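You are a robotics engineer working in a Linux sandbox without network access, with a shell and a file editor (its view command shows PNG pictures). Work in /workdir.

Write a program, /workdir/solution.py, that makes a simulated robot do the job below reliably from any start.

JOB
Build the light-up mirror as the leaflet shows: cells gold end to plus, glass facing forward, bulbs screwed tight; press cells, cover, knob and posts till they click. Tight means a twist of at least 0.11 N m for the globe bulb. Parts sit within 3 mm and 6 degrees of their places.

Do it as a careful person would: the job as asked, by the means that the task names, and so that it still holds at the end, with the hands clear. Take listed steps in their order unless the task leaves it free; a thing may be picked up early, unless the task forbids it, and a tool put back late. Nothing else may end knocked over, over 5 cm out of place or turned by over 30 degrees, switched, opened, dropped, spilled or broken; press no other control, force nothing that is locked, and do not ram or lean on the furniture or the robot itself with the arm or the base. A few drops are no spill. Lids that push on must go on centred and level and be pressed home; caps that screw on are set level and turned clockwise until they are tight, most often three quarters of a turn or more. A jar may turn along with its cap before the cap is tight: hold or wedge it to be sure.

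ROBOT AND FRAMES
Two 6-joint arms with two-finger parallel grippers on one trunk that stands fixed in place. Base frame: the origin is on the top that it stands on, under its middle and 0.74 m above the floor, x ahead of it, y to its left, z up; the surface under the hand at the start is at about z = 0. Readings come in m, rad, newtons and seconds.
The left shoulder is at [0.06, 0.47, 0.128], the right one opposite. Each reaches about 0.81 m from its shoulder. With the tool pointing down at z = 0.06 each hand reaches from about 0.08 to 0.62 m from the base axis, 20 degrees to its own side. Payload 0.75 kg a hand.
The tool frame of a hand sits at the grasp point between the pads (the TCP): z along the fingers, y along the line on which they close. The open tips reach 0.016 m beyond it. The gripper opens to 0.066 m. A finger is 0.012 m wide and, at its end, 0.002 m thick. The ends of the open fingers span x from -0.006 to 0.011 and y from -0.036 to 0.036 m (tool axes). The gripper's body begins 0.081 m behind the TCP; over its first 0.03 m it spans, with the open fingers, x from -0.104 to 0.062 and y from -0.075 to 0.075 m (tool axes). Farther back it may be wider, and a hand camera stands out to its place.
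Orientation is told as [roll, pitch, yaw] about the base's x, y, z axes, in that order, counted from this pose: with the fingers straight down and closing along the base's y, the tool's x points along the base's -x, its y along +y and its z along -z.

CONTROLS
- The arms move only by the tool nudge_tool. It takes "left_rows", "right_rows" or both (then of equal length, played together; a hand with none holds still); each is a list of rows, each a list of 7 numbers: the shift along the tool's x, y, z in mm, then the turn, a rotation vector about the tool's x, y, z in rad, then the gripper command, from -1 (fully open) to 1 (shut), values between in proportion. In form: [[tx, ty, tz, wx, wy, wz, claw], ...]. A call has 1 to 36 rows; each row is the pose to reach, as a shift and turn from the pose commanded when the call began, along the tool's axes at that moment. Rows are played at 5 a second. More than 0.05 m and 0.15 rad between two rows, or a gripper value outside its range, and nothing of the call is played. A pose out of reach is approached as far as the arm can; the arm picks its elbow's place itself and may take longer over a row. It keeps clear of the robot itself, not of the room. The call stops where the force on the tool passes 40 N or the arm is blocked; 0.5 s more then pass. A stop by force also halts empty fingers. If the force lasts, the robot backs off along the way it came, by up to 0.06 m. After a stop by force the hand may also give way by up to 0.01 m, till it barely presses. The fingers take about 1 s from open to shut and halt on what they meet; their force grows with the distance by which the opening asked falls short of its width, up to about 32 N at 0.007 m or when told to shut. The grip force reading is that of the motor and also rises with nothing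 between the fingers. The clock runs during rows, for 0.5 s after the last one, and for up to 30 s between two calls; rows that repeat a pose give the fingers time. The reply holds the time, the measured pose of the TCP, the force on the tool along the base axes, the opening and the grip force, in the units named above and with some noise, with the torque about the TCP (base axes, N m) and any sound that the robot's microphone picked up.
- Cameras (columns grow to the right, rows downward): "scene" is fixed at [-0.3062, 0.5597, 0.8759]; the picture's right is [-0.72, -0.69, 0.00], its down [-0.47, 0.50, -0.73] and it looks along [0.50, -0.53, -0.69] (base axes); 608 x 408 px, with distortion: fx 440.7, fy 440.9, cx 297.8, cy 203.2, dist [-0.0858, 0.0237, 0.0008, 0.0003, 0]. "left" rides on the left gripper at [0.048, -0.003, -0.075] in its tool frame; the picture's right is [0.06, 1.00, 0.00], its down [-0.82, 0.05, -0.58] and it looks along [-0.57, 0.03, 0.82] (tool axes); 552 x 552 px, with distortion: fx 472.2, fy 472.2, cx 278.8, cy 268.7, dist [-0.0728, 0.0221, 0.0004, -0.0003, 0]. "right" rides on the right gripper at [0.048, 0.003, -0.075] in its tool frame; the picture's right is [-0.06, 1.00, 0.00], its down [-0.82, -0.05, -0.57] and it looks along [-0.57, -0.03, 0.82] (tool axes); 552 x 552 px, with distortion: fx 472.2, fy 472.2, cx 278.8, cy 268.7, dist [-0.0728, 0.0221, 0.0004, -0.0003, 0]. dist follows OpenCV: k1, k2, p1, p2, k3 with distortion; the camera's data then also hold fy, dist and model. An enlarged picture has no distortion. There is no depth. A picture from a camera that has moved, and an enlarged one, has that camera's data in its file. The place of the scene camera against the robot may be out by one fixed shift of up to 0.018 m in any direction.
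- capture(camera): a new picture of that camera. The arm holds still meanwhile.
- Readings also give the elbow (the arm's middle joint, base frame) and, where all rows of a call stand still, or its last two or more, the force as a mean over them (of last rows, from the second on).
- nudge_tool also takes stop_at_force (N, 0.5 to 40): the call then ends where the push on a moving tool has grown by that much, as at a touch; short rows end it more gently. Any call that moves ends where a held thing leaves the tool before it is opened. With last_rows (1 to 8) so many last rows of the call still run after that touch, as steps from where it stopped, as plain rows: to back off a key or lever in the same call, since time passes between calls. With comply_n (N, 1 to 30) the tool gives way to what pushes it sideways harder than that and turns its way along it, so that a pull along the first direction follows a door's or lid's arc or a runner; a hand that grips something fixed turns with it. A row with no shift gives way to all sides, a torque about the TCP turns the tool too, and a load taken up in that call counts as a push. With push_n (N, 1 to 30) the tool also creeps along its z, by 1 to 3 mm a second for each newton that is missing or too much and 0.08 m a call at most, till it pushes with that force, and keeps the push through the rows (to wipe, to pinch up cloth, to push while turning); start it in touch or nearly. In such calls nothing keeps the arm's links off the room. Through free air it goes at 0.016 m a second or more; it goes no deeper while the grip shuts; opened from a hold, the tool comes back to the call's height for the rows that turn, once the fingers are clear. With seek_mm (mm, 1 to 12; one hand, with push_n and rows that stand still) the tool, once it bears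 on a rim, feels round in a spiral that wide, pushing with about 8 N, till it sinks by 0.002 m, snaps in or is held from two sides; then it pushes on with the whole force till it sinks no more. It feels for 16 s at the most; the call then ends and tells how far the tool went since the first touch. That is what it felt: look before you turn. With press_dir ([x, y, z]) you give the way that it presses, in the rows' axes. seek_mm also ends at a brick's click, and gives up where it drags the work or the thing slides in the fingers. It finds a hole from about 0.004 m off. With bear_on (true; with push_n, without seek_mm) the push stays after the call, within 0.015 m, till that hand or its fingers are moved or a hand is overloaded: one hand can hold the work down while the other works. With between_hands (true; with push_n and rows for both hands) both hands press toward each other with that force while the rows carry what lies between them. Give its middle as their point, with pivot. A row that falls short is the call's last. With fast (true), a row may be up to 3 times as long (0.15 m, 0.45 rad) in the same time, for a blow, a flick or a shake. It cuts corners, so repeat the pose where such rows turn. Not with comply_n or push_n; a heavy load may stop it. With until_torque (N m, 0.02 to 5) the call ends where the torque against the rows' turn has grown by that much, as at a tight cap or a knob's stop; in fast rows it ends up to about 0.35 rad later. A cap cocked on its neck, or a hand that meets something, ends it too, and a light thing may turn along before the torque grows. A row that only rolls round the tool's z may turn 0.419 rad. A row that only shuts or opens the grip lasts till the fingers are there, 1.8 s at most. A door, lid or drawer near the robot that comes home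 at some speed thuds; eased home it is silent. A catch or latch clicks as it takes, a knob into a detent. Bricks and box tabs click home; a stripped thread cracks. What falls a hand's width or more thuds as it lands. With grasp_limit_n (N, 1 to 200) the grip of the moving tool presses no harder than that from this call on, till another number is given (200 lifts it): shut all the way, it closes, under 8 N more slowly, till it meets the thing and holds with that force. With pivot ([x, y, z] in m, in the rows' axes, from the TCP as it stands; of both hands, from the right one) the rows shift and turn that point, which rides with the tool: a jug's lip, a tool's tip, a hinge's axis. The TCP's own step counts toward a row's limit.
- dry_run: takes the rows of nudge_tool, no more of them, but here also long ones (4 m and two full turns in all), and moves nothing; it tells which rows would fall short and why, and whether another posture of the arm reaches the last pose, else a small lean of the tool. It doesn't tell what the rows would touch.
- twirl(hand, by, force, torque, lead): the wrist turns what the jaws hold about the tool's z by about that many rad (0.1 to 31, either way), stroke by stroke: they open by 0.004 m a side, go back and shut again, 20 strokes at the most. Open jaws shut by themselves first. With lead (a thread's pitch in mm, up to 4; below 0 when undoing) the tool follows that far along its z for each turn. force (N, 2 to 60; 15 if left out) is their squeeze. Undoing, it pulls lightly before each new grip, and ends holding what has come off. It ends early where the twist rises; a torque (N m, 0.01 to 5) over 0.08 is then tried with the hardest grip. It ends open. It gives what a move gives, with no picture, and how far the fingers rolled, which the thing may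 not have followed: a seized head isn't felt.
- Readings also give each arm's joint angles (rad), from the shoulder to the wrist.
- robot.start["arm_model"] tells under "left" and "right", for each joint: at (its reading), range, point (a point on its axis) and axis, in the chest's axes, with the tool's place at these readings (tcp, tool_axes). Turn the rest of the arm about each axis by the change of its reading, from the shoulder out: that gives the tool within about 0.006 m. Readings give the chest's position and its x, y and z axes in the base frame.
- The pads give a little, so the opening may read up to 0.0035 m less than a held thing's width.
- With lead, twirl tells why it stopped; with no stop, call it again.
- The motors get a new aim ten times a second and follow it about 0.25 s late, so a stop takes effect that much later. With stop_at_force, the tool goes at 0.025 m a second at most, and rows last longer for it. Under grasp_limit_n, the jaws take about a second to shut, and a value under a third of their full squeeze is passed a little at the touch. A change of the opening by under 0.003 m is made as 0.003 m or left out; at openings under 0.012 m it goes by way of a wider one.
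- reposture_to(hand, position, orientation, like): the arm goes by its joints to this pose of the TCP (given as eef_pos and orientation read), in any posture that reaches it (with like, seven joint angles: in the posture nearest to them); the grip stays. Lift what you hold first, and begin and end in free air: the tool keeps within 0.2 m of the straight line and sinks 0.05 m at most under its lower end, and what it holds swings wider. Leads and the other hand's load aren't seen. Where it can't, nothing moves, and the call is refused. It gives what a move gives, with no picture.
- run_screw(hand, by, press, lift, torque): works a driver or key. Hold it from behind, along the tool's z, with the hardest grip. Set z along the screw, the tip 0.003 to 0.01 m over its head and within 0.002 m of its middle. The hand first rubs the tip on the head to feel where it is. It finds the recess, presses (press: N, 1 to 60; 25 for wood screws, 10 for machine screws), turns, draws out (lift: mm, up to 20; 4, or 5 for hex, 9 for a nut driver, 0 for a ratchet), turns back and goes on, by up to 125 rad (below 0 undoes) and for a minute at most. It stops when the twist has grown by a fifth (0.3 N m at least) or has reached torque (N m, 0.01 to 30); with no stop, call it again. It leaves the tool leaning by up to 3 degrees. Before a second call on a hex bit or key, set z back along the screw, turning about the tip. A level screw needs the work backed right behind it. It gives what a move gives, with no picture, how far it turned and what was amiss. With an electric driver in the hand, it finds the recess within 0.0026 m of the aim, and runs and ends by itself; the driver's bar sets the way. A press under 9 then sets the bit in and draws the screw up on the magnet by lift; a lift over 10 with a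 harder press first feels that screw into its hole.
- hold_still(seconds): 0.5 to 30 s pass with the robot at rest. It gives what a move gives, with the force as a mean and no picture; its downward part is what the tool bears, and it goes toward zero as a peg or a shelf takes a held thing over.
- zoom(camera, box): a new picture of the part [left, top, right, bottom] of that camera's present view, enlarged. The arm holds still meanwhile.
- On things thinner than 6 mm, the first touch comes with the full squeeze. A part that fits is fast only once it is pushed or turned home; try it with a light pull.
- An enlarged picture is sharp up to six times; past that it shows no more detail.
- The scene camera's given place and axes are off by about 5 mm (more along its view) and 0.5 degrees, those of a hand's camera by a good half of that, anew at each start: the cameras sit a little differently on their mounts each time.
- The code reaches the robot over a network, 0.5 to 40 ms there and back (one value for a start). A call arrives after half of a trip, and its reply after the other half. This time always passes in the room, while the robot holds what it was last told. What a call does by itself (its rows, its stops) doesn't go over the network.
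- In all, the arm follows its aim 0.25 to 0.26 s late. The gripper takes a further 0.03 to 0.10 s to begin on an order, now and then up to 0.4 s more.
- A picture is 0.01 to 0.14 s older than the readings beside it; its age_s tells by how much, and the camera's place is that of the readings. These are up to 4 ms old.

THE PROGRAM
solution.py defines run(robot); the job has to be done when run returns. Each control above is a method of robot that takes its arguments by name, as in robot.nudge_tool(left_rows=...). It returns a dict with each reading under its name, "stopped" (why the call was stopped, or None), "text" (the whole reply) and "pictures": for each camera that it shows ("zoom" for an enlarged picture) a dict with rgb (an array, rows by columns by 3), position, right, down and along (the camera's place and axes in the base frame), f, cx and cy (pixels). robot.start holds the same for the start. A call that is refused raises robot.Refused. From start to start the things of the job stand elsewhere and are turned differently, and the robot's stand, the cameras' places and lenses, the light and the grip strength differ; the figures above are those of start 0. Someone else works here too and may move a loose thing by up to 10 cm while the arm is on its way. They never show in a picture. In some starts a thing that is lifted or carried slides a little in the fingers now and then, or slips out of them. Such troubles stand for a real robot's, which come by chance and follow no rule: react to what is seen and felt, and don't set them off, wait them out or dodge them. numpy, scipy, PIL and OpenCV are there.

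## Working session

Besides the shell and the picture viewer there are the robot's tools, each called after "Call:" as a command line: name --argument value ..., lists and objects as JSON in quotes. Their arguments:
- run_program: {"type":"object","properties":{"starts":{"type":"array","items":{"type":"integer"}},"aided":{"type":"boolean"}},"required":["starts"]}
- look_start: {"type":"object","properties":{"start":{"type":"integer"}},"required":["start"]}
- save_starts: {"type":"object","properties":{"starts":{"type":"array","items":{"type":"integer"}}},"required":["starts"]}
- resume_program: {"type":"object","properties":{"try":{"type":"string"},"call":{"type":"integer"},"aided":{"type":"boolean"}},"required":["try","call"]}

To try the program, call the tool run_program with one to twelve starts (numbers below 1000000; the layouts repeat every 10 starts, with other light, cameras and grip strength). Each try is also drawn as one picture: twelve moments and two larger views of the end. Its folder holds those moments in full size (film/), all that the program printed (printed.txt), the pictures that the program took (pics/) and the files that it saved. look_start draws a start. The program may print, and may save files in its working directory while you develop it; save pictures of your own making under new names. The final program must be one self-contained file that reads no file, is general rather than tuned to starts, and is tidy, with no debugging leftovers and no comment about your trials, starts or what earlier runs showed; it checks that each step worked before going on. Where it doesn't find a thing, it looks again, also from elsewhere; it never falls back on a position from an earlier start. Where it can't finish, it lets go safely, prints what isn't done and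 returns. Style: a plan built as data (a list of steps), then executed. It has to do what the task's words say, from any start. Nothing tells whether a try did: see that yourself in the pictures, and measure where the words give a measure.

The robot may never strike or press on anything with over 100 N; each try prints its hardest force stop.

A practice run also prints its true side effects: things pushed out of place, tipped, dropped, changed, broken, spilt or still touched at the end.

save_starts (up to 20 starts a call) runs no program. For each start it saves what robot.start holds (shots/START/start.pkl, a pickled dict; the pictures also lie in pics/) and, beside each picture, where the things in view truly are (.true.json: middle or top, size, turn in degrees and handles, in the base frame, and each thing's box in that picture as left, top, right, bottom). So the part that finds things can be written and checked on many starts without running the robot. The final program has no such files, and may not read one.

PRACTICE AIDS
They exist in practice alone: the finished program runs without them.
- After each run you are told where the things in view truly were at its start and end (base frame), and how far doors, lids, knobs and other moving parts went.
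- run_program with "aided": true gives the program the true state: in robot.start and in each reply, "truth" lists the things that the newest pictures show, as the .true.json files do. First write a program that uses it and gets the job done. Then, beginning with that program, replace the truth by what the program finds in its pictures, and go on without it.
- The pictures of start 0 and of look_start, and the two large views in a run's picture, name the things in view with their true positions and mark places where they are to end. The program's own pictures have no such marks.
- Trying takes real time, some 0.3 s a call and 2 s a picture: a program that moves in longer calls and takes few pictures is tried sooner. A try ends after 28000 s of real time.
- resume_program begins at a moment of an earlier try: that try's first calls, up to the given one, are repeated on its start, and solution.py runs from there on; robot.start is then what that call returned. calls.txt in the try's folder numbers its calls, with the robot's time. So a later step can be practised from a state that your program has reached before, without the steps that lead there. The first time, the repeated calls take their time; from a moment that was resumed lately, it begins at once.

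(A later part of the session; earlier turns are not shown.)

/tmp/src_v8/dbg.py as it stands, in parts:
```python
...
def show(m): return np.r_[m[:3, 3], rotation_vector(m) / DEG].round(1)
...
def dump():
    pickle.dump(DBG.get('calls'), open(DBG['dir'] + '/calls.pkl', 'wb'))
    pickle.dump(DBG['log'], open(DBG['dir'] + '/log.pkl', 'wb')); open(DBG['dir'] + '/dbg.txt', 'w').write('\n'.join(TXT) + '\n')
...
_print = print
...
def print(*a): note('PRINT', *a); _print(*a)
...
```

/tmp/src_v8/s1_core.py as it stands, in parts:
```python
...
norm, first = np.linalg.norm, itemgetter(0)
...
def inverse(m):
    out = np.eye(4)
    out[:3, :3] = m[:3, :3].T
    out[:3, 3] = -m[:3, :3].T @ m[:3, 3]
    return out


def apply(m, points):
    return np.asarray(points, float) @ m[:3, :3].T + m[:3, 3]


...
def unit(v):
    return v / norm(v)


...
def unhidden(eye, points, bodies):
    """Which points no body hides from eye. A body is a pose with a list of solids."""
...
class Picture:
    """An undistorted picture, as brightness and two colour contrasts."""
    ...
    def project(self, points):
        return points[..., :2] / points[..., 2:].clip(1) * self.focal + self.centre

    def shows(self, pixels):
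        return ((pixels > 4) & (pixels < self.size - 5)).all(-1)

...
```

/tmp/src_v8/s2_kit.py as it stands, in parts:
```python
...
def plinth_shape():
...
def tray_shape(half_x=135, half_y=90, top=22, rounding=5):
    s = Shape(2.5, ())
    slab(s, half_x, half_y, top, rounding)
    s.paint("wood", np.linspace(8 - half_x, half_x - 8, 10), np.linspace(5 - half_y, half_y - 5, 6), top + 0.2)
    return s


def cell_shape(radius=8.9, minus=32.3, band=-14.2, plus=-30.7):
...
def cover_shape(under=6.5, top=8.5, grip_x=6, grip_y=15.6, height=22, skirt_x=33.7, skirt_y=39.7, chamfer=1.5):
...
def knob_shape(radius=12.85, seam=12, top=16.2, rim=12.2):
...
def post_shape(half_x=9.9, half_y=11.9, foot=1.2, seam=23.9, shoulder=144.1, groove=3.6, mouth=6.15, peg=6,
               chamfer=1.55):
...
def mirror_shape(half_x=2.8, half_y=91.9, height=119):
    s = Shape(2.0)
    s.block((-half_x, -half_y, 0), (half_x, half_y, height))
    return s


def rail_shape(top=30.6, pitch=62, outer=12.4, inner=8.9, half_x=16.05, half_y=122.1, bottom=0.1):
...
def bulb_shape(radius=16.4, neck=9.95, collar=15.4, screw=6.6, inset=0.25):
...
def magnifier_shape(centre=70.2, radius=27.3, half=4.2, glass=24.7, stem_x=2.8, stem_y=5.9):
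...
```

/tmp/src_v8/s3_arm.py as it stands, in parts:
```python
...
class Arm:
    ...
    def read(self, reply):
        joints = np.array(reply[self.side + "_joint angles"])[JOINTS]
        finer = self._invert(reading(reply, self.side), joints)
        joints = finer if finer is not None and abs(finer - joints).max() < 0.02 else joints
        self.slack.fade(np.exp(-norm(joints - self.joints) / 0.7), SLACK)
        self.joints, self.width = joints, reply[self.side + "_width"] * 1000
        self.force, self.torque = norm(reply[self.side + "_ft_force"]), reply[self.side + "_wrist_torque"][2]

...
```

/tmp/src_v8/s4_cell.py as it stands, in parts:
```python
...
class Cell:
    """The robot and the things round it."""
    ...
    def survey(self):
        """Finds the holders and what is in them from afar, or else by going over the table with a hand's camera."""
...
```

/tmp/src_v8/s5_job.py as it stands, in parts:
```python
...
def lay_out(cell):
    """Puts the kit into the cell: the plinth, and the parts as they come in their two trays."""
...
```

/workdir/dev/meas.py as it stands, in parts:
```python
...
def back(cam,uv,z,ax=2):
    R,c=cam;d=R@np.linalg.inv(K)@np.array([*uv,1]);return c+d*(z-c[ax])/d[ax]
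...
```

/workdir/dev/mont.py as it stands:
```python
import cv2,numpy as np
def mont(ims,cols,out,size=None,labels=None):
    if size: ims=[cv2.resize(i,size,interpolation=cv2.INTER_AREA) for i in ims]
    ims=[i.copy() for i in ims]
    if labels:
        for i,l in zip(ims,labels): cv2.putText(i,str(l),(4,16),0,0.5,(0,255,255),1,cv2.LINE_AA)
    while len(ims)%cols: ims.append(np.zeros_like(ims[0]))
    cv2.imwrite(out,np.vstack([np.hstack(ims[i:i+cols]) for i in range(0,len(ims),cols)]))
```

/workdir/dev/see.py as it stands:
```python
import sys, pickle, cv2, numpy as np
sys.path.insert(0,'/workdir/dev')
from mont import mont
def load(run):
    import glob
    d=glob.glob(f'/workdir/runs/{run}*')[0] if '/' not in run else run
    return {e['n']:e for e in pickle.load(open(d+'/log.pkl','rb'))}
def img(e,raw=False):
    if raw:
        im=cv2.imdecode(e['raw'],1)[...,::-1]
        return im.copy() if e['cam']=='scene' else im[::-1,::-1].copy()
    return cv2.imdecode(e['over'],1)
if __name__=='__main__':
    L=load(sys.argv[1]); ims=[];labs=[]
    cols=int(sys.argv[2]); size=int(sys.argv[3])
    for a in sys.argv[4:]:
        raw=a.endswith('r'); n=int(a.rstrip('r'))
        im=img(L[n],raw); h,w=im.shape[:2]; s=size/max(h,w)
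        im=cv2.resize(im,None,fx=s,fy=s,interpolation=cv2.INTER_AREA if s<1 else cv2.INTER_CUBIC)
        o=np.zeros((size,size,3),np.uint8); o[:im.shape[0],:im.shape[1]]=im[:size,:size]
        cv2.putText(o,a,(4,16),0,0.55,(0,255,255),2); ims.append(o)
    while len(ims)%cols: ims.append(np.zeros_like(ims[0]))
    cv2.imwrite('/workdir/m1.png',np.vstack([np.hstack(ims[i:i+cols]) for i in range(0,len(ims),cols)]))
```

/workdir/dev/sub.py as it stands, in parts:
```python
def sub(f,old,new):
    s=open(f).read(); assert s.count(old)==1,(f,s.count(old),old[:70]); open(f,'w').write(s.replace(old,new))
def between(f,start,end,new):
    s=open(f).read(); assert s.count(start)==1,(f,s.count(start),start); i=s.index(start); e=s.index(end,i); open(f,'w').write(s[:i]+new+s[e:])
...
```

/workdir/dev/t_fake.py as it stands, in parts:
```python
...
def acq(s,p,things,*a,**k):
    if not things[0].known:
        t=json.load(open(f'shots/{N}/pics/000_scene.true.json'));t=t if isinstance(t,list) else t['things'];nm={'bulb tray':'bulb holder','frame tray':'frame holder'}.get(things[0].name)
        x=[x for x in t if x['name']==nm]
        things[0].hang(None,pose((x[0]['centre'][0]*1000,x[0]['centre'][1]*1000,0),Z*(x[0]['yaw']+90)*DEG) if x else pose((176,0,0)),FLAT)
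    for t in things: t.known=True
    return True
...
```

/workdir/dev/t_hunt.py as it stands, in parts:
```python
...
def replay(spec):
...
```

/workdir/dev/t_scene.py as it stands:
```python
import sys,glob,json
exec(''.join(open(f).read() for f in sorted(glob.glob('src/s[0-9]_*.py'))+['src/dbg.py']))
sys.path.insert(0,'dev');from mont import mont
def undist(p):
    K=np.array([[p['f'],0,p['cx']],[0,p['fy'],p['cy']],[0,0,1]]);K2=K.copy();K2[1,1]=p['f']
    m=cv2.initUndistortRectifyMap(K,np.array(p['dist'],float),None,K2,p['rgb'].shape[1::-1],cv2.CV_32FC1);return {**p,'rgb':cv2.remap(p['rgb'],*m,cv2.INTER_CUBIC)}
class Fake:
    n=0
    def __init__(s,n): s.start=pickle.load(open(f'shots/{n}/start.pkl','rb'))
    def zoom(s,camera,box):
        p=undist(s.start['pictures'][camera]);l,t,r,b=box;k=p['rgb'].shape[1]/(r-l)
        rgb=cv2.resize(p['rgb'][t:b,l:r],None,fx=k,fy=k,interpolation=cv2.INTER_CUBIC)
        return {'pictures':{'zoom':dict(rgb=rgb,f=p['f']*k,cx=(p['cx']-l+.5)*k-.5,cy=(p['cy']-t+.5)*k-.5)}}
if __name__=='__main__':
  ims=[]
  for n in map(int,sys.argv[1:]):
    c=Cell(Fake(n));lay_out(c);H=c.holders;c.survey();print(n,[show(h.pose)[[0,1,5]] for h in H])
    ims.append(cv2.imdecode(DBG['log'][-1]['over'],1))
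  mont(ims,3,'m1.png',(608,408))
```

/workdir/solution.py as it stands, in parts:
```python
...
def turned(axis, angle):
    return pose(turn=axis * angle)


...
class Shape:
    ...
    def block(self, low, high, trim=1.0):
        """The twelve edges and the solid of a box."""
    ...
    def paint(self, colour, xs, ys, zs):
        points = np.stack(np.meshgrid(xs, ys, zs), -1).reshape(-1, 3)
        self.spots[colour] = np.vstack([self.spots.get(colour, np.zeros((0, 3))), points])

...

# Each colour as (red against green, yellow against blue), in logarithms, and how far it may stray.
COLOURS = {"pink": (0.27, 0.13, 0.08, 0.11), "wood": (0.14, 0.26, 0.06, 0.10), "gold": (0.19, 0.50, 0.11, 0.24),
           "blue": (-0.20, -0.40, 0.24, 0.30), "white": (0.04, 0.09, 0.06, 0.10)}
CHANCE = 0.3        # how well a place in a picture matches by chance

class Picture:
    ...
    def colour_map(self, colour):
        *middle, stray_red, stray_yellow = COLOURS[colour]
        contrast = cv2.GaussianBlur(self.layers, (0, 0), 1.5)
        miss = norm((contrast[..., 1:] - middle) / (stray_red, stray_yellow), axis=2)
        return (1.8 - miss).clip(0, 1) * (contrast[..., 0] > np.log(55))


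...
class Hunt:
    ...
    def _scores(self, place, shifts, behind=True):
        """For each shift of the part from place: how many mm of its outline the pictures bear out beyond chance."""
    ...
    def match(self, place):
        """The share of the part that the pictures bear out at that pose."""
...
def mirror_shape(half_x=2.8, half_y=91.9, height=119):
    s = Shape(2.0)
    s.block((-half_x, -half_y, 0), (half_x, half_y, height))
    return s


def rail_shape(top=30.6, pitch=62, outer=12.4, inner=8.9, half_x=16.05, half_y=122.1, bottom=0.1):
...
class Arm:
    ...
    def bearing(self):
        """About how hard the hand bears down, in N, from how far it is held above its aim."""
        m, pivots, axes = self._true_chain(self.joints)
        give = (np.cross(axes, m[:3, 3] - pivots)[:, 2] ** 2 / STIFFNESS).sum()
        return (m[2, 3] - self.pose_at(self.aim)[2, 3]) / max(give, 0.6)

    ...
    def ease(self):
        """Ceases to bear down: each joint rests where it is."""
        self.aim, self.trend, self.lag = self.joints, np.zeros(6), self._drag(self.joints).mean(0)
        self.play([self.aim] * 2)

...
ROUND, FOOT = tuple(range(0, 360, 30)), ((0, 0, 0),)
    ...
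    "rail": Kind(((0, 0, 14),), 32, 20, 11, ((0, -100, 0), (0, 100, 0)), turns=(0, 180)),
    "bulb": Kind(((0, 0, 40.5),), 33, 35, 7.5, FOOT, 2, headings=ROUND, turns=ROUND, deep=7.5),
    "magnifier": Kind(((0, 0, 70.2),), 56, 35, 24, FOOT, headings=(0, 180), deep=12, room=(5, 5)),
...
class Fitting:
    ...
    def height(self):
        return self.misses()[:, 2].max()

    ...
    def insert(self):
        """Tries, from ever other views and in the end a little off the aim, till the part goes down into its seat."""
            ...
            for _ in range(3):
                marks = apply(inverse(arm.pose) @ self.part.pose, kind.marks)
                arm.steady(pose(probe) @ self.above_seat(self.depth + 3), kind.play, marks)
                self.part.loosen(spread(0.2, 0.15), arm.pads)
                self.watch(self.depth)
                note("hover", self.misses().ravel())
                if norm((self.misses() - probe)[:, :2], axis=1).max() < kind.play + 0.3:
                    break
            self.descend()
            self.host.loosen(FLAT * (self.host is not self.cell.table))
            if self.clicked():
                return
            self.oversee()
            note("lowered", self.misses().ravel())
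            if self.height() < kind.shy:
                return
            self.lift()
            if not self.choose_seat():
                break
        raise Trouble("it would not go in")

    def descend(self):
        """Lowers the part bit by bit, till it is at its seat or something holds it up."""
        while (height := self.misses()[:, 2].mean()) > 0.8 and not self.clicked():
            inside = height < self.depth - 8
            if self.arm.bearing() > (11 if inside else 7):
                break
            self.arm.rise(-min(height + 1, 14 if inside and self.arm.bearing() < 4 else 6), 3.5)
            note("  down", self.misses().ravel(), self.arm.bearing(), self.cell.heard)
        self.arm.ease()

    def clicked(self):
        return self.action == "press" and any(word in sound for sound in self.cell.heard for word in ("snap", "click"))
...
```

```bash
cd /workdir && export OMP_NUM_THREADS=1 && python dev/see.py 031_start60 4 380 160 163 164 165 95r 99r 101r 111r && python - <<'EOF'
import glob,re,collections
import numpy as np
rows=collections.defaultdict(list)
for f in sorted(glob.glob('runs/0[23][0-9]_start*/dbg.txt')):
    if f[5:8] not in('026','027','029','031'): continue
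    part=None;last=None
    for l in open(f):
        if l.startswith('=='): part=l.split()[2]
        if l.startswith('  down'): last=l
        if l.startswith('lowered') and last:
            v=np.array(re.findall(r'-?\d+\.?\d*',l),float).reshape(-1,3)
            d=np.array(re.findall(r'-?\d+\.?\d*',last.split('[')[1].split(']')[0]),float).reshape(-1,3)
            b=float(last.split(']')[1].split()[0])
            rows[part].append((v[:,2].max(),d[:,2].mean(),b,np.linalg.norm(v[:,:2],axis=1).max(),f[5:16]))
for p,r in rows.items():
    h=np.array([x[0] for x in r]);print(p,len(r),'pct',np.percentile(h,[0,10,50,90]).round(1))
    print('   ',[(round(float(x[0]),1),round(float(x[1]),1),round(x[2]),round(float(x[3]),1),x[4][:3]+x[4][9:]) for x in sorted(r,reverse=True)[:14]])
EOF
```

```text
cover 27 pct [1.3 1.6 2.1 2.7]
    [(3.3, 1.2, 8, 0.2, '02649'), (2.9, 1.9, 9, 1.1, '03162'), (2.7, 1.0, 8, 1.0, '03165'), (2.6, 1.5, 7, 1.7, '02647'), (2.6, 0.9, 8, 1.1, '03164'), (2.4, 1.1, 8, 0.5, '03166'), (2.3, 1.1, 8, 0.6, '02644'), (2.2, 1.5, 8, 0.9, '02643'), (2.2, 1.5, 8, 1.7, '02648'), (2.2, 1.2, 7, 0.7, '02937'), (2.1, 1.4, 7, 0.8, '02646'), (2.1, 0.7, 6, 0.3, '02935'), (2.1, 1.1, 8, 0.6, '02757'), (2.1, 1.1, 7, 0.2, '02934')]
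knob 36 pct [0.7 0.9 1.2 1.5]
    [(1.8, 0.2, 12, 1.1, '02931'), (1.7, 0.5, 11, 0.1, '02758'), (1.6, 0.1, 10, 1.2, '03168'), (1.5, 0.4, 10, 1.0, '03163'), (1.5, -0.7, 10, 1.0, '02753'), (1.4, 0.1, 10, 1.2, '02757'), (1.4, -0.2, 9, 1.1, '02751'), (1.3, 0.7, 4, 0.7, '02934'), (1.3, 0.7, 9, 0.3, '02932'), (1.3, 0.5, 10, 1.0, '03161'), (1.3, 0.7, 11, 0.8, '03169'), (1.3, 0.6, 9, 0.7, '02648'), (1.3, 0.3, 10, 0.5, '02644'), (1.3, -0.1, 11, 0.6, '02750')]
post 47 pct [-12.9   0.2   0.8   1.7]
    [(3.2, 0.7, 9, 2.8, '02935'), (2.3, 1.1, 12, 8.9, '03161'), (2.0, 1.4, 12, 7.4, '03167'), (1.9, 0.7, 11, 7.5, '03162'), (1.8, 1.1, 11, 7.5, '03163'), (1.6, 0.6, 6, 1.9, '02642'), (1.5, 1.1, 11, 7.0, '02934'), (1.5, 0.6, 11, 4.9, '03169'), (1.4, 0.7, 8, 1.6, '02937'), (1.4, 0.8, 11, 2.5, '02932'), (1.1, 0.6, 7, 1.4, '02759'), (1.1, 0.6, 6, 1.6, '02643'), (1.1, 0.8, 7, 0.6, '02758'), (1.0, 1.2, 12, 0.6, '03161')]
mirror 46 pct [-1.700e+00 -1.100e+00 -1.000e-01  1.198e+02]
    [(136.5, 111.7, 12, 32.4, '02648'), (120.4, 116.0, 13, 0.9, '02647'), (120.3, 115.9, 13, 1.3, '02644'), (120.3, 115.6, 14, 1.5, '02750'), (119.9, 115.0, 13, 1.1, '02752'), (119.6, 116.0, 14, 2.0, '03161'), (119.6, 116.4, 13, 0.9, '02644'), (119.5, 116.2, 14, 1.5, '03161'), (5.9, 0.8, 1, 2.6, '02750'), (4.4, 1.8, 13, 4.8, '02750'), (3.2, 0.0, -1, 3.2, '02752'), (2.6, -0.0, -1, 2.6, '03161'), (2.3, 0.6, -2, 1.7, '02754'), (2.2, 0.2, 1, 1.6, '02936')]
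rail 42 pct [-0.8 -0.2  0.3  9.8]
    [(10.9, 10.9, 11, 1.3, '02933'), (10.8, 10.2, 11, 1.8, '03161'), (10.6, 10.2, 11, 1.8, '02647'), (10.6, 10.1, 10, 1.7, '02647'), (10.4, 10.1, 10, 2.1, '02647'), (4.6, 6.0, 7, 4.7, '02753'), (1.6, 1.3, 12, 0.7, '02648'), (1.1, 0.5, 3, 0.9, '03163'), (1.0, 0.9, 11, 0.8, '03165'), (0.9, 0.4, 0, 1.2, '02644'), (0.9, 0.7, 1, 0.2, '02753'), (0.7, 0.2, 1, 0.6, '02752'), (0.7, 1.4, 11, 3.7, '02756'), (0.7, 0.4, 2, 0.1, '03161')]
bulb 139 pct [-1.2 -0.2 -0.   0.6]
    [(10.0, 7.4, 11, 12.2, '02648'), (9.3, 5.2, 10, 3.0, '02648'), (8.0, 7.2, 11, 11.3, '02648'), (7.6, 7.0, 11, 8.7, '02648'), (7.4, 6.6, 10, 10.0, '02648'), (7.3, 6.9, 11, 9.0, '02648'), (6.8, 5.2, 8, 11.0, '02648'), (6.0, 4.8, 9, 7.8, '02648'), (5.8, 2.0, 8, 6.3, '02648'), (5.2, 3.6, 10, 4.8, '02648'), (4.8, 3.5, 8, 5.2, '02648'), (2.2, 0.5, 1, 2.6, '03160'), (1.4, 0.3, 0, 1.5, '03161'), (0.7, 0.6, 1, 0.3, '03169')]
magnifier 46 pct [-0.5 -0.3  0.7 24.3]
    [(27.3, 23.1, 7, 15.1, '02641'), (27.0, 23.8, 8, 15.4, '02641'), (26.6, 23.7, 8, 5.4, '02647'), (25.0, 23.8, 8, 3.4, '02647'), (24.6, 23.2, 7, 14.3, '02641'), (24.0, 21.6, 7, 2.3, '02646'), (23.7, 23.9, 8, 3.3, '02647'), (23.6, 23.5, 8, 2.2, '02647'), (22.2, 21.2, 10, 1.4, '02643'), (21.7, 22.2, 7, 0.4, '02643'), (21.4, 21.8, 7, 0.6, '02756'), (20.9, 21.5, 10, 0.9, '02643'), (20.4, 20.4, 9, 1.0, '02647'), (20.2, 20.3, 9, 0.4, '02647')]
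cell 2 pct [4.3 4.3 4.5 4.7]
    [(4.7, 4.4, 16, 0.7, '02934'), (4.3, 3.7, 14, 1.1, '02931')]
```

View /workdir/m1.png

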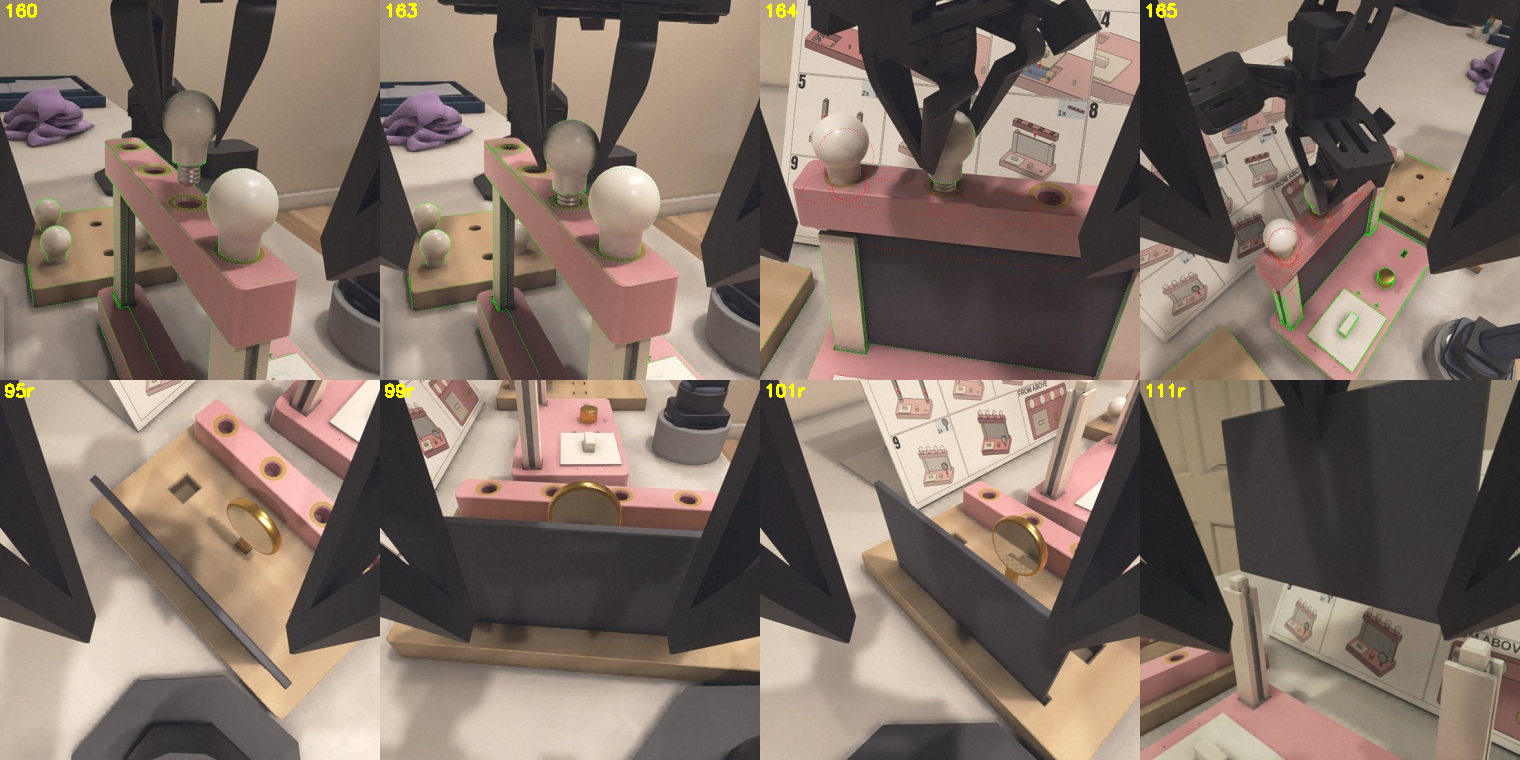

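```bash
cd /workdir && export OMP_NUM_THREADS=1 && cat dev/see.py && cat > dev/t_back.py <<'EOF'
# colour of the mirror's two faces in logged pictures
import sys,glob,pickle
exec(''.join(open(f).read() for f in sorted(glob.glob('src/s[12]_*.py'))))
SH={'plinth':plinth_shape(),'bulb tray':tray_shape(),'frame tray':tray_shape(half_y=88,top=24),'cell':cell_shape(),'cover':cover_shape(),'knob':knob_shape(),'bulb':bulb_shape(),'post':post_shape(),'mirror':mirror_shape(),'rail':rail_shape(),'magnifier':magnifier_shape()}
out=[]
for d in sorted(glob.glob('runs/031_start6[1-9]')+glob.glob('runs/027_start*')):
    for e in pickle.load(open(d+'/log.pkl','rb')):
        m=[t for t in e['things'] if t[0]=='mirror' and t[2]]
        if not m: continue
        P=m[0][1];eye=e['pose'][:3,3];pic=Picture(None,dict(rgb=cv2.imdecode(e['raw'],1)[...,::-1].copy(),f=e['f'],cx=e['c'][0],cy=e['c'][1]))
        if e['raw'] is None: continue
        for side in(1,-1):
            pts=apply(P,np.stack(np.meshgrid(side*3.1,np.linspace(-75,75,6),np.linspace(25,105,4)),-1).reshape(-1,3))
            loc=apply(inverse(e['pose']),pts);px=pic.project(loc);ok=(loc[:,2]>30)&pic.shows(px)
            ok[ok]=unhidden(eye,pts[ok],[(t[1],SH[t[0]].solids) for t in e['things']])
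            if ok.sum()<4: continue
            c,r=px[ok].astype(int).T;L=cv2.GaussianBlur(pic.layers,(0,0),1.5)[r,c]
            graze=abs(unit(eye-pts.mean(0))@P[:3,0])
            out.append((d[5:],e['n'],e['cam'],side,graze,L,np.median(pic.layers[...,0])))
pickle.dump(out,open('/tmp/back.pkl','wb'))
np.set_printoptions(precision=2,suppress=True,linewidth=150)
for side in(1,-1):
    for cam in('left','right','scene'):
        o=[x for x in out if x[3]==side and x[2]==cam and x[4]>0.15]
        if not o: continue
        med=np.array([np.median(x[5],0) for x in o]);med[:,0]=np.exp(med[:,0])-25
        print('back' if side>0 else 'glass',cam,len(o));print(np.percentile(med,[0,2,10,50,90,98,100],axis=0).T)
EOF
python dev/t_back.py
```

```text
import sys, pickle, cv2, numpy as np
sys.path.insert(0,'/workdir/dev')
from mont import mont
def load(run):
    import glob
    d=glob.glob(f'/workdir/runs/{run}*')[0] if '/' not in run else run
    return {e['n']:e for e in pickle.load(open(d+'/log.pkl','rb'))}
def img(e,raw=False):
    if raw:
        im=cv2.imdecode(e['raw'],1)[...,::-1]
        return im.copy() if e['cam']=='scene' else im[::-1,::-1].copy()
    return cv2.imdecode(e['over'],1)
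if __name__=='__main__':
    L=load(sys.argv[1]); ims=[];labs=[]
    cols=int(sys.argv[2]); size=int(sys.argv[3])
    for a in sys.argv[4:]:
        raw=a.endswith('r'); n=int(a.rstrip('r'))
        im=img(L[n],raw); h,w=im.shape[:2]; s=size/max(h,w)
        im=cv2.resize(im,None,fx=s,fy=s,interpolation=cv2.INTER_AREA if s<1 else cv2.INTER_CUBIC)
        o=np.zeros((size,size,3),np.uint8); o[:im.shape[0],:im.shape[1]]=im[:size,:size]
        cv2.putText(o,a,(4,16),0,0.55,(0,255,255),2); ims.append(o)
    while len(ims)%cols: ims.append(np.zeros_like(ims[0]))
    cv2.imwrite('/workdir/m1.png',np.vstack([np.hstack(ims[i:i+cols]) for i in range(0,len(ims),cols)]))
back left 42
[[48.06 48.17 52.71 60.28 67.72 75.53 76.83]
 [-0.04 -0.04 -0.01 -0.    0.02  0.03  0.03]
 [-0.11 -0.09 -0.07 -0.05 -0.    0.02  0.03]]
back right 109
[[42.24 44.08 49.43 57.59 68.08 80.11 83.17]
 [-0.03 -0.03 -0.02  0.    0.02  0.03  0.03]
 [-0.09 -0.09 -0.07 -0.05 -0.02 -0.   -0.  ]]
back scene 4
[[59.04 59.29 60.29 64.26 67.65 68.45 68.65]
 [-0.03 -0.03 -0.03 -0.01 -0.   -0.    0.  ]
 [-0.11 -0.11 -0.1  -0.06 -0.06 -0.06 -0.06]]
glass left 17
[[ 68.23  70.87  81.83 117.54 131.63 141.72 145.66]
 [ -0.17  -0.16  -0.14  -0.03  -0.01  -0.01  -0.  ]
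 [ -0.27  -0.27  -0.26  -0.25  -0.18  -0.14  -0.14]]
glass right 177
[[ 34.9   41.62  67.63 110.05 138.99 159.54 192.94]
 [ -0.17  -0.15  -0.11  -0.06   0.01   0.03   0.03]
 [ -0.31  -0.27  -0.25  -0.14  -0.08  -0.03  -0.  ]]
glass scene 78
[[ 74.29  88.26  96.94 137.9  162.16 186.02 189.5 ]
 [ -0.21  -0.2   -0.19  -0.06  -0.01   0.04   0.04]
 [ -0.33  -0.33  -0.29  -0.21  -0.08  -0.03  -0.01]]
```

```bash
cd /workdir && export OMP_NUM_THREADS=1 && sed -i "s/cv2.imdecode(e\['raw'\],1)\[...,::-1\].copy()/cv2.imdecode(e['raw'],1)/" dev/t_back.py && python dev/t_back.py && python - <<'EOF'
import pickle,numpy as np
out=pickle.load(open('/tmp/back.pkl','rb'))
np.set_printoptions(precision=2,suppress=True,linewidth=150)
for mid,stray,top in [((0.04,0.02),(0.05,0.07),95),((0.04,0.02),(0.06,0.09),100),((0.04,0.02),(0.06,0.09),110),((0.04,0.02),(0.06,0.09),999)]:
    print(mid,stray,top)
    for side in(1,-1):
        v=[]
        for x in out:
            if x[3]!=side: continue
            L=x[5];m=(1.8-np.linalg.norm((L[:,1:]-mid)/stray,axis=1)).clip(0,1)*(L[:,0]>np.log(55))*(L[:,0]<np.log(top+25));v.append(m.mean())
        print('  ',side,len(v),np.percentile(v,[0,1,3,10,50,90,97,100]))
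EOF
```

```text
back left 42
[[48.06 48.17 52.71 60.28 67.72 75.53 76.83]
 [-0.01 -0.01  0.01  0.05  0.06  0.07  0.09]
 [-0.03 -0.03 -0.01  0.02  0.04  0.07  0.09]]
back right 109
[[42.24 44.08 49.43 57.59 68.08 80.11 83.17]
 [ 0.    0.01  0.02  0.05  0.07  0.07  0.09]
 [-0.02 -0.01 -0.01  0.02  0.05  0.07  0.07]]
back scene 4
[[59.04 59.29 60.29 64.26 67.65 68.45 68.65]
 [ 0.05  0.05  0.05  0.06  0.08  0.09  0.09]
 [ 0.03  0.03  0.03  0.04  0.07  0.08  0.08]]
glass left 17
[[ 68.23  70.87  81.83 117.54 131.63 141.72 145.66]
 [  0.09   0.09   0.11   0.2    0.25   0.25   0.25]
 [  0.11   0.11   0.12   0.15   0.21   0.22   0.22]]
glass right 177
[[ 34.9   41.62  67.63 110.05 138.99 159.54 192.94]
 [  0.02   0.03   0.04   0.11   0.24   0.27   0.3 ]
 [ -0.03  -0.01   0.07   0.12   0.17   0.22   0.24]]
glass scene 78
[[ 74.29  88.26  96.94 137.9  162.16 186.02 189.5 ]
 [ -0.     0.01   0.05   0.13   0.28   0.32   0.32]
 [  0.02   0.04   0.08   0.15   0.26   0.27   0.29]]
(0.04, 0.02) (0.05, 0.07) 95
   1 195 [0.   0.08 0.32 0.69 1.   1.   1.   1.  ]
   -1 398 [0.   0.   0.   0.   0.08 0.41 0.67 1.  ]
(0.04, 0.02) (0.06, 0.09) 100
   1 195 [0.12 0.44 0.51 0.82 1.   1.   1.   1.  ]
   -1 398 [0.   0.   0.   0.   0.11 0.5  0.69 1.  ]
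(0.04, 0.02) (0.06, 0.09) 110
   1 195 [0.12 0.44 0.51 0.82 1.   1.   1.   1.  ]
   -1 398 [0.   0.   0.   0.   0.12 0.54 0.75 1.  ]
(0.04, 0.02) (0.06, 0.09) 999
   1 195 [0.22 0.47 0.6  0.83 1.   1.   1.   1.  ]
   -1 398 [0.   0.   0.   0.04 0.37 0.69 0.88 1.  ]
```

```bash
cd /workdir && export OMP_NUM_THREADS=1 && grep -l "left the tool" runs/*/dbg.txt runs/*/calls.txt 2>/dev/null | cut -d/ -f2 | sort -u | tr '\n' ' '; echo; grep -n -B8 -A3 "left the tool" runs/026_start45/dbg.txt | sed 's/  */ /g' | cut -c1-200 | head -40; cat dev/t_case.py | cut -c1-250; cat dev/t_hunt.py | cut -c1-250; cat dev/slides.py | cut -c1-200
```

```text
015_start2 026_start42 026_start45 031_start60 
27- steady [ 1.28 -0.61 0.35] [-2.28 -0.15 -1.24 -4.91 2.83 3.89]
28- steady [-0.46 -0.95 -1.09] [-3.17 -0.76 5.25 5.6 -4.21 -3.25]
29- steady [-0.23 -0.22 -0.75] [ 1.81 1.67 1.28 -2.13 -1.49 3.27]
30- #19 r plinth:583/0.96/1.00 bulb t:174/0.96/1.00 cell:780/0.96/0.70 cover:368/1.00/1.00 bulb:112/0.98/1.00
31-fetch miss [-0.32 -0.48 -0.71]
32-at grasp [ 0.03 -0.04 0.92]
33- #20 r plinth:317/0.98/1.00 cell:702/0.99/0.81 cover:499/1.00/1.00 bulb:126/0.98/1.00
34-held 16.4 [-0.1 -0.2 0.9 -0.2 0. -0. ]
35: ! 71 nudge_tool {'stopped': 'stopped in row 6 (right hand): the held thing left the tool; the commanded pose is now the measured one'}
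36-Traceback (most recent call last):
37- File "solution.py", line 1469, in attempt
38- self.bring()
"""t_case.py RUN:K:HUNT .. : the plan for a part where a hunt found it"""
exec(open('dev/t_scene.py').read().split("if __name__")[0])
def load(spec):
    run,k,i=spec.split(':'); k=int(k); d=glob.glob(f'runs/{run}*')[0]; S=pickle.load(open(d+'/states.pkl','rb'))[k]; h=pickle.load(open(d+'/hunts.pkl','rb'))[int(i)]
    st=dict(S['start']); st['pictures']={a:{**p,'rgb':np.zeros(p['rgb'],np.uint8)} for a,p in st['pictures'].items()}
    cell=Cell(SimpleNamespace(start=st)); lay_out(cell); F=_assign(cell); restore(cell,S); f=F[k]
    f.part.hang(cell.holder_under(apply(h['pose'],f.part.shape.middle())),h['pose'],FLAT); return cell,f,h
class Done(Exception): pass
def plan(f):
    def fetch(way): raise Done(f'R{way.cost:.0f}')
    f.fetch=fetch; place=f.part.pose
    if (w:=f.way_to_seat(place)): return f'D{w.cost:.0f}'
    try:
        f.rearrange(); out='g' if f.best_way(place,[place],0) else ''
        c=min((s[0] for s in f.shoves()),default=np.inf); return out+(f'S{c:.0f}' if c<np.inf else 'NONE')
    except Done as e: return str(e)
if __name__=='__main__':
  for spec in sys.argv[1:]:
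    cell,f,h=load(spec); t=time.time(); _print(spec,f.part.name,f.part.middle.round(),plan(f),int(time.time()-t),flush=True)
"""t_hunt.py RUN:K:HUNT .. : replays a hunt from its saved views"""
exec(open('dev/t_case.py').read().rsplit("if __name__",1)[0])
NM=dict(cell='blue cell',cover='battery cover',knob='dimmer knob',post='grooved post',rail='bulb rail',bulb='globe bulb',magnifier='round magn',mirror='mirror panel')
def view(v):
    p=Picture(SimpleNamespace(pose=v['pose']),dict(rgb=cv2.imdecode(v['jpg'],1),f=v['f'],cx=v['cx'],cy=v['cy']))
    return p,[(m,[Solid(c,o) for c,o in S]) for m,S in v['bodies']],v['blots']
def replay(spec):
    cell,f,h=load(spec); part=f.part; part.known=False
    for H,P in zip(cell.holders,h['holders']): H.hang(None,P,FLAT)
    hunt=Hunt(cell,part); V=[view(v) for v in h['views']]; n=int(np.argmax([v['pose'][2,3] for v in h['views']]))+1
    p=V[n-1][0]; ray=p.camera.pose[:3,:3]@np.r_[(p.size/2-p.centre)/p.focal,1]; spot=p.camera.pose[:3,3]+ray*(25-p.camera.pose[2,3])/ray[2]
    t=time.time(); hunt.views=V[:n][-4:]; places=hunt.refine(hunt.scan(spot,170,5)+hunt.nests); first_=apply(places[0],part.shape.middle()); m1=hunt.match(places[0])
    hunt.views=V[-4:]; places=hunt.refine(places+hunt.scan(first_,24,3)+[x for x in hunt.nests if norm(x[:3,3]-first_)<80]); c=apply(places[0],part.shape.middle())
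    T=[t_ for v in h['views'][::-1] for t_ in v['truth'] or [] if NM[part.name] in t_['name']]; tr=min(T,key=lambda t:norm(np.array(t['centre'])*1000-c),default=None)
    _print(spec,part.name,spot.round(),'coarse',first_.round(),'%.2f'%m1,'fine',c.round(),places[0][:3,1 if part.name=='cell' else 2].round(2),'%.2f'%hunt.match(places[0]),'truth',tr and ((np.array(tr['centre'])*1000).round().tolist(),tr['yaw'],tr['t
    return hunt,places,V
if __name__=='__main__':
    for spec in sys.argv[1:]: replay(spec)
import sys,glob,re,numpy as np
for r in sys.argv[1:]:
  for d in sorted(glob.glob(f'runs/{r}*')):
    out=[];tag='';prev=None
    for l in open(d+'/dbg.txt'):
        if l.startswith('=='): tag=''.join(l.split()[1:3]);prev=None;i=0
        if l.startswith('held'):
            v=np.array(re.findall(r'-?\d+\.?\d*',l)[1:4],float); i+=1
            if prev is None and abs(v[2])>3 or prev is not None and abs(v[2]-prev[2])>1.5: out.append(f'{tag}#{i}:{v[2]-(0 if prev is None else prev[2]):.0f}')
            prev=v
        if l.startswith('PRINT') and 'built' not in l: out.append(l[6:40].strip())
    print(d[5:],*out)
```

```bash
cd /workdir && export OMP_NUM_THREADS=1 && for s in 61 62 63 64 65 66 67 68 69; do echo "--- $s"; grep -n "PRINT\|^   !\|narrow\|^left\|^screwed" runs/031_start$s/dbg.txt | grep -v "snap\|torque\|^[0-9]*:left\|screwed" | cut -c1-160; done; python dev/slides.py 031 2>&1 | tail -30 | cut -c1-200
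```

```text
--- 61
690:PRINT the mirror is built
--- 62
634:PRINT the mirror is built
--- 63
618:PRINT the mirror is built
--- 64
613:PRINT the mirror is built
--- 65
630:PRINT the mirror is built
--- 66
635:PRINT the mirror is built
--- 67
317:narrow way 15
603:narrow way 15
627:PRINT the mirror is built
--- 68
613:PRINT the mirror is built
--- 69
631:PRINT the mirror is built
031_start60 mirror: the left arm was stopped 6mirror#2:4 6mirror#5:2 bulb: the rail is not where it was giving up: the rail is not to be s 10bulb#2:2 not done: set bulb, screw bulb, se
031_start61 7rail#6:-2 16magnifier#3:-2
031_start62 16magnifier#3:-2
031_start63 16magnifier#3:-2
031_start64 6mirror#2:4 6mirror#5:2 7rail#2:3 10bulb#2:-3 16magnifier#3:-3
031_start65 6mirror#3:-2 16magnifier#3:-2
031_start66 6mirror#3:-3 7rail#5:4
031_start67 16magnifier#3:-3
031_start68 16magnifier#3:-2
031_start69 6mirror#5:2
```

```bash
cd /workdir && for r in 015_start2 026_start42; do echo "--- $r"; grep -n "^==\|left the tool\|PRINT" runs/$r/dbg.txt | sed 's/  */ /g' | cut -c1-170 | grep -B1 -A4 "left the tool"; done; grep -n -B12 "left the tool" runs/026_start42/dbg.txt | sed 's/  */ /g' | cut -c1-170 | head -30; grep -n "^7[01] \|^ *7[01]:" runs/026_start45/calls.txt | cut -c1-300; sed -n '68,72p' runs/026_start45/calls.txt | cut -c1-250; sed -n '428,432p' runs/031_start60/calls.txt | cut -c1-250
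```

```text
--- 015_start2
31:== 9 bulb call 265 512.2
101: ! nudge_tool {'stopped': 'stopped in row 4 (left hand): the held thing left the tool; the commanded pose is now the measured one', 'stopped in row 4 (left hand)': 't
102:more j6 -1.65 lag -0.0 T 0.02 F [2.2, -3.4, 1.9] w 0.0 23.3 [3.17 4.07 4.71] stopped in row 4 (left hand): the held thing left the tool; the commanded pose is now the
--- 026_start42
567:== 16 magnifier set call 928 1784.6
601: ! 979 nudge_tool {'stopped': 'stopped in row 5 (left hand): the held thing left the tool; the commanded pose is now the measured one'}
622:PRINT magnifier: the left arm was stopped
623:== 16 magnifier set call 979 1901.2
655:PRINT magnifier: the magnifier is not to be seen
656:== 16 magnifier set call 998 1974.3
589- steady [-2.78 0.88 -2.79] [ 2.42 -28.07 61.05 5.5 -39.95 14.66]
590- steady [-4.3 -0.45 -3.16] [ 4.18 -13.51 34.56 7.45 -25.68 7.81]
591- steady [-3.28 -2.8 -3.06] [ 5.8 -9.73 28.59 0.82 -29.7 8.17]
592- steady [-0.54 -5.12 -1.42] [ -0.3 -5.76 15.22 3.63 -29.4 -0.33]
593- steady [-0.17 -6.57 -3. ] [ 0.64 -0.38 11.11 0.5 -32.12 5.44]
594- steady [-0.37 -7.42 -1.92] [ 0.42 -1.83 10.07 1.79 -33.77 4.53]
595- steady [-0.68 -6.44 -2.31] [ 1.88 -11.14 29.31 -0.05 -43.84 5.88]
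596- steady [ 0.46 -12.74 9.39] [ -1.99 -10.1 -11.66 4.3 -31.69 0.06]
597- #192 r plinth:1093/0.57/1.00 cover:80/0.38/1.00! knob:545/0.96/0.49 post:243/1.00/1.00 post:70/1.00/1.00 mirror:120/1.00/1.00 magnif:827/0.78/1.00
598-hover [ -0.83 -11.33 35.69]
599- steady [ 0.73 -9.83 1.54] [ 0.67 -0.42 -2.78 -2.46 -31.83 -2.73]
600- steady [ 0.02 -9.94 3.91] [ -0.83 -1.43 -10.06 3.02 -25.46 2.27]
601: ! 979 nudge_tool {'stopped': 'stopped in row 5 (left hand): the held thing left the tool; the commanded pose is now the measured one'}
70:70 142.1 s zoom
71:71 144.9 s nudge_tool
68 141.0 s nudge_tool
69 142.1 s hold_still
70 142.1 s zoom
71 144.9 s nudge_tool
72 145.9 s nudge_tool
428 697.3 s nudge_tool
429 698.7 s nudge_tool
430 699.6 s nudge_tool
431 702.3 s nudge_tool
432 703.2 s nudge_tool
```

```bash
cd /workdir && export OMP_NUM_THREADS=1 OPENBLAS_NUM_THREADS=1 && cat > /tmp/e3.py <<'EOF'
import sys; sys.path.insert(0,'dev')
from sub import *
between(k, '# Each colour as (red', 'CHANCE = 0.3', '''# Each colour as (red against green, yellow against blue), in logarithms, how far these may stray, and its brightest.
COLOURS = {"pink": (0.27, 0.13, 0.08, 0.11, 255), "wood": (0.14, 0.26, 0.06, 0.10, 255),
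           "gold": (0.19, 0.50, 0.11, 0.24, 255), "blue": (-0.20, -0.40, 0.24, 0.30, 255),
           "white": (0.04, 0.09, 0.06, 0.10, 255), "slate": (0.04, 0.02, 0.06, 0.09, 105)}
''')
sub(k, '''        *middle, stray_red, stray_yellow = COLOURS[colour]
''', '''        *middle, stray_red, stray_yellow, brightest = COLOURS[colour]
''')
sub(k, '''        return (1.8 - miss).clip(0, 1) * (contrast[..., 0] > np.log(55))
''', '''        brightness = np.exp(contrast[..., 0]) - 25
        return (1.8 - miss).clip(0, 1) * (brightness > 30) * (brightness < brightest + 1)
''')
sub(kit, '''    s.block((-half_x, -half_y, 0), (half_x, half_y, height))
    return s
''', '''    s.block((-half_x, -half_y, 0), (half_x, half_y, height))
    s.paint("slate", half_x + 0.3, np.linspace(-75, 75, 6), np.linspace(25, 105, 4))
    return s
''')
sub(j, 'FOOT, 2, headings=ROUND', 'FOOT, 4, headings=ROUND')
sub(j, '''            self.descend()
            self.host.loosen''', '''            freely = self.descend()
            self.host.loosen''')
sub(j, '''            if self.height() < kind.shy:
''', '''            if self.height() < kind.shy + 2.5 * freely:
''')
sub(j, '''        """Lowers the part bit by bit, till it is at its seat or something holds it up."""
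''', '''        """Lowers the part bit by bit, till it is at its seat or held up. Tells whether it got there freely."""
''')
sub(j, '''        self.arm.ease()

''', '''        freely = self.arm.bearing() < 4
        self.arm.ease()
        return freely

''')
EOF
cp solution.py /tmp/sol_031.py; python dev/t_hunt.py 031_start60:6:0 2>&1 | cut -c1-250
python /tmp/e3.py && sh build.sh src/dbg.py && cat > /tmp/h.py <<'EOF'
exec(open('dev/t_hunt.py').read().rsplit("if __name__",1)[0])
hunt,places,V=replay('031_start60:6:0')
for p in places: _print(show(p),round(hunt.match(p),2),round(float(hunt._scores(p,np.zeros((1,3)))[0])),'flipped',round(hunt.match(p@turned(Z,np.pi)),2),round(float(hunt._scores(p@turned(Z,np.pi),np.zeros((1,3)))[0])))
EOF
python /tmp/h.py 2>&1 | cut -c1-250; head -c 1800 dev/t_scene.py
```

```text
031_start60:6:0 mirror [173. 330.  25.] coarse [179. 331.  65.] 0.87 fine [179. 329.  65.] [0.   0.12 0.99] 0.91 truth None 62 s
031_start60:6:0 mirror [173. 330.  25.] coarse [179. 329.  65.] 0.89 fine [178. 328.  65.] [0.02 0.13 0.99] 0.92 truth None 71 s
[177.4 320.4   5.8  -5.6   6.3  84.1] 0.92 1115 flipped 0.72 666
[181.4 323.1   6.1  -5.9   3.6  83.6] 0.87 1001 flipped 0.68 576
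[172.1 320.    5.9  -5.9   6.6  84.3] 0.86 998 flipped 0.64 508
import sys,glob,json
exec(''.join(open(f).read() for f in sorted(glob.glob('src/s[0-9]_*.py'))+['src/dbg.py']))
sys.path.insert(0,'dev');from mont import mont
def undist(p):
    K=np.array([[p['f'],0,p['cx']],[0,p['fy'],p['cy']],[0,0,1]]);K2=K.copy();K2[1,1]=p['f']
    m=cv2.initUndistortRectifyMap(K,np.array(p['dist'],float),None,K2,p['rgb'].shape[1::-1],cv2.CV_32FC1);return {**p,'rgb':cv2.remap(p['rgb'],*m,cv2.INTER_CUBIC)}
class Fake:
    n=0
    def __init__(s,n): s.start=pickle.load(open(f'shots/{n}/start.pkl','rb'))
    def zoom(s,camera,box):
        p=undist(s.start['pictures'][camera]);l,t,r,b=box;k=p['rgb'].shape[1]/(r-l)
        rgb=cv2.resize(p['rgb'][t:b,l:r],None,fx=k,fy=k,interpolation=cv2.INTER_CUBIC)
        return {'pictures':{'zoom':dict(rgb=rgb,f=p['f']*k,cx=(p['cx']-l+.5)*k-.5,cy=(p['cy']-t+.5)*k-.5)}}
if __name__=='__main__':
  ims=[]
  for n in map(int,sys.argv[1:]):
    c=Cell(Fake(n));lay_out(c);H=c.holders;c.survey();print(n,[show(h.pose)[[0,1,5]] for h in H])
    ims.append(cv2.imdecode(DBG['log'][-1]['over'],1))
  mont(ims,3,'m1.png',(608,408))
```

```bash
cd /workdir && export OMP_NUM_THREADS=1 OPENBLAS_NUM_THREADS=1 && cat > /tmp/sv.py <<'EOF'
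exec(open('dev/t_scene.py').read().split("if __name__")[0])
for n in range(10,30):
    c=Cell(Fake(n));lay_out(c);H=c.holders
    try: c.survey()
    except Exception as e: _print(n,'EXC',repr(e)[:80]);continue
    t=json.load(open(f'shots/{n}/pics/000_scene.true.json'));t=t if isinstance(t,list) else t['things'];o=[]
    for h,nm in zip(H,('mirror plinth','bulb holder','frame holder')):
        x=[x for x in t if x['name']==nm];tr=np.r_[np.array(x[0]['centre'][:2])*1000,x[0]['yaw']+90] if x else np.array([176,0,0]) if nm[0]=='m' else None
        o.append(None if tr is None else (show(h.pose)[[0,1,5]]-tr).round().astype(int).tolist())
    _print(n,o,flush=True)
EOF
python /tmp/sv.py 2>&1 | grep -v "^real" | cut -c1-120; python dev/see.py 031_start60 2 760 160 163
```

```text
10 [[10, -4, 0], [10, -3, 0], [9, -4, 0]]
11 [[-22, 2, -1], [-25, 3, -1], [-19, 3, -1]]
12 [[9, -7, 0], [8, -7, -1], [10, -8, 0]]
13 [[-11, 14, 0], [-12, 13, 0], [-11, 15, 0]]
14 [[0, -16, 0], None, [1, -16, 0]]
15 [[-9, -3, 0], [-8, -3, 1], [-10, -2, 1]]
16 [[-15, 5, 0], [-14, 5, 0], [-15, 6, 0]]
17 [[-2, 12, 0], [-2, 12, 0], [-3, 13, 1]]
18 [[1, 15, 1], [3, 15, 1], None]
19 [[-7, 2, 0], [-6, 2, 0], [-7, 2, 0]]
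20 [[1, -18, 0], [0, -18, 0], [2, -18, 0]]
21 [[1, 2, 0], [0, 1, -1], [3, 3, 0]]
22 [[2, 0, 0], [2, 0, 0], [2, 0, 0]]
23 [[-9, 19, 0], [-10, 21, 0], [-9, 18, 0]]
24 [[-6, 7, 0], [-5, 7, 0], [-5, 7, 0]]
25 [[7, 1, 0], [7, 1, 1], [6, 2, 0]]
26 [[6, -2, 0], [4, -2, 0], [8, -1, -1]]
27 [[2, -2, 0], [1, -2, 0], [2, -2, 0]]
28 [[12, -7, 0], [13, -7, 0], [12, -7, 0]]
29 [[-11, -6, 0], [-12, -5, -1], None]
```

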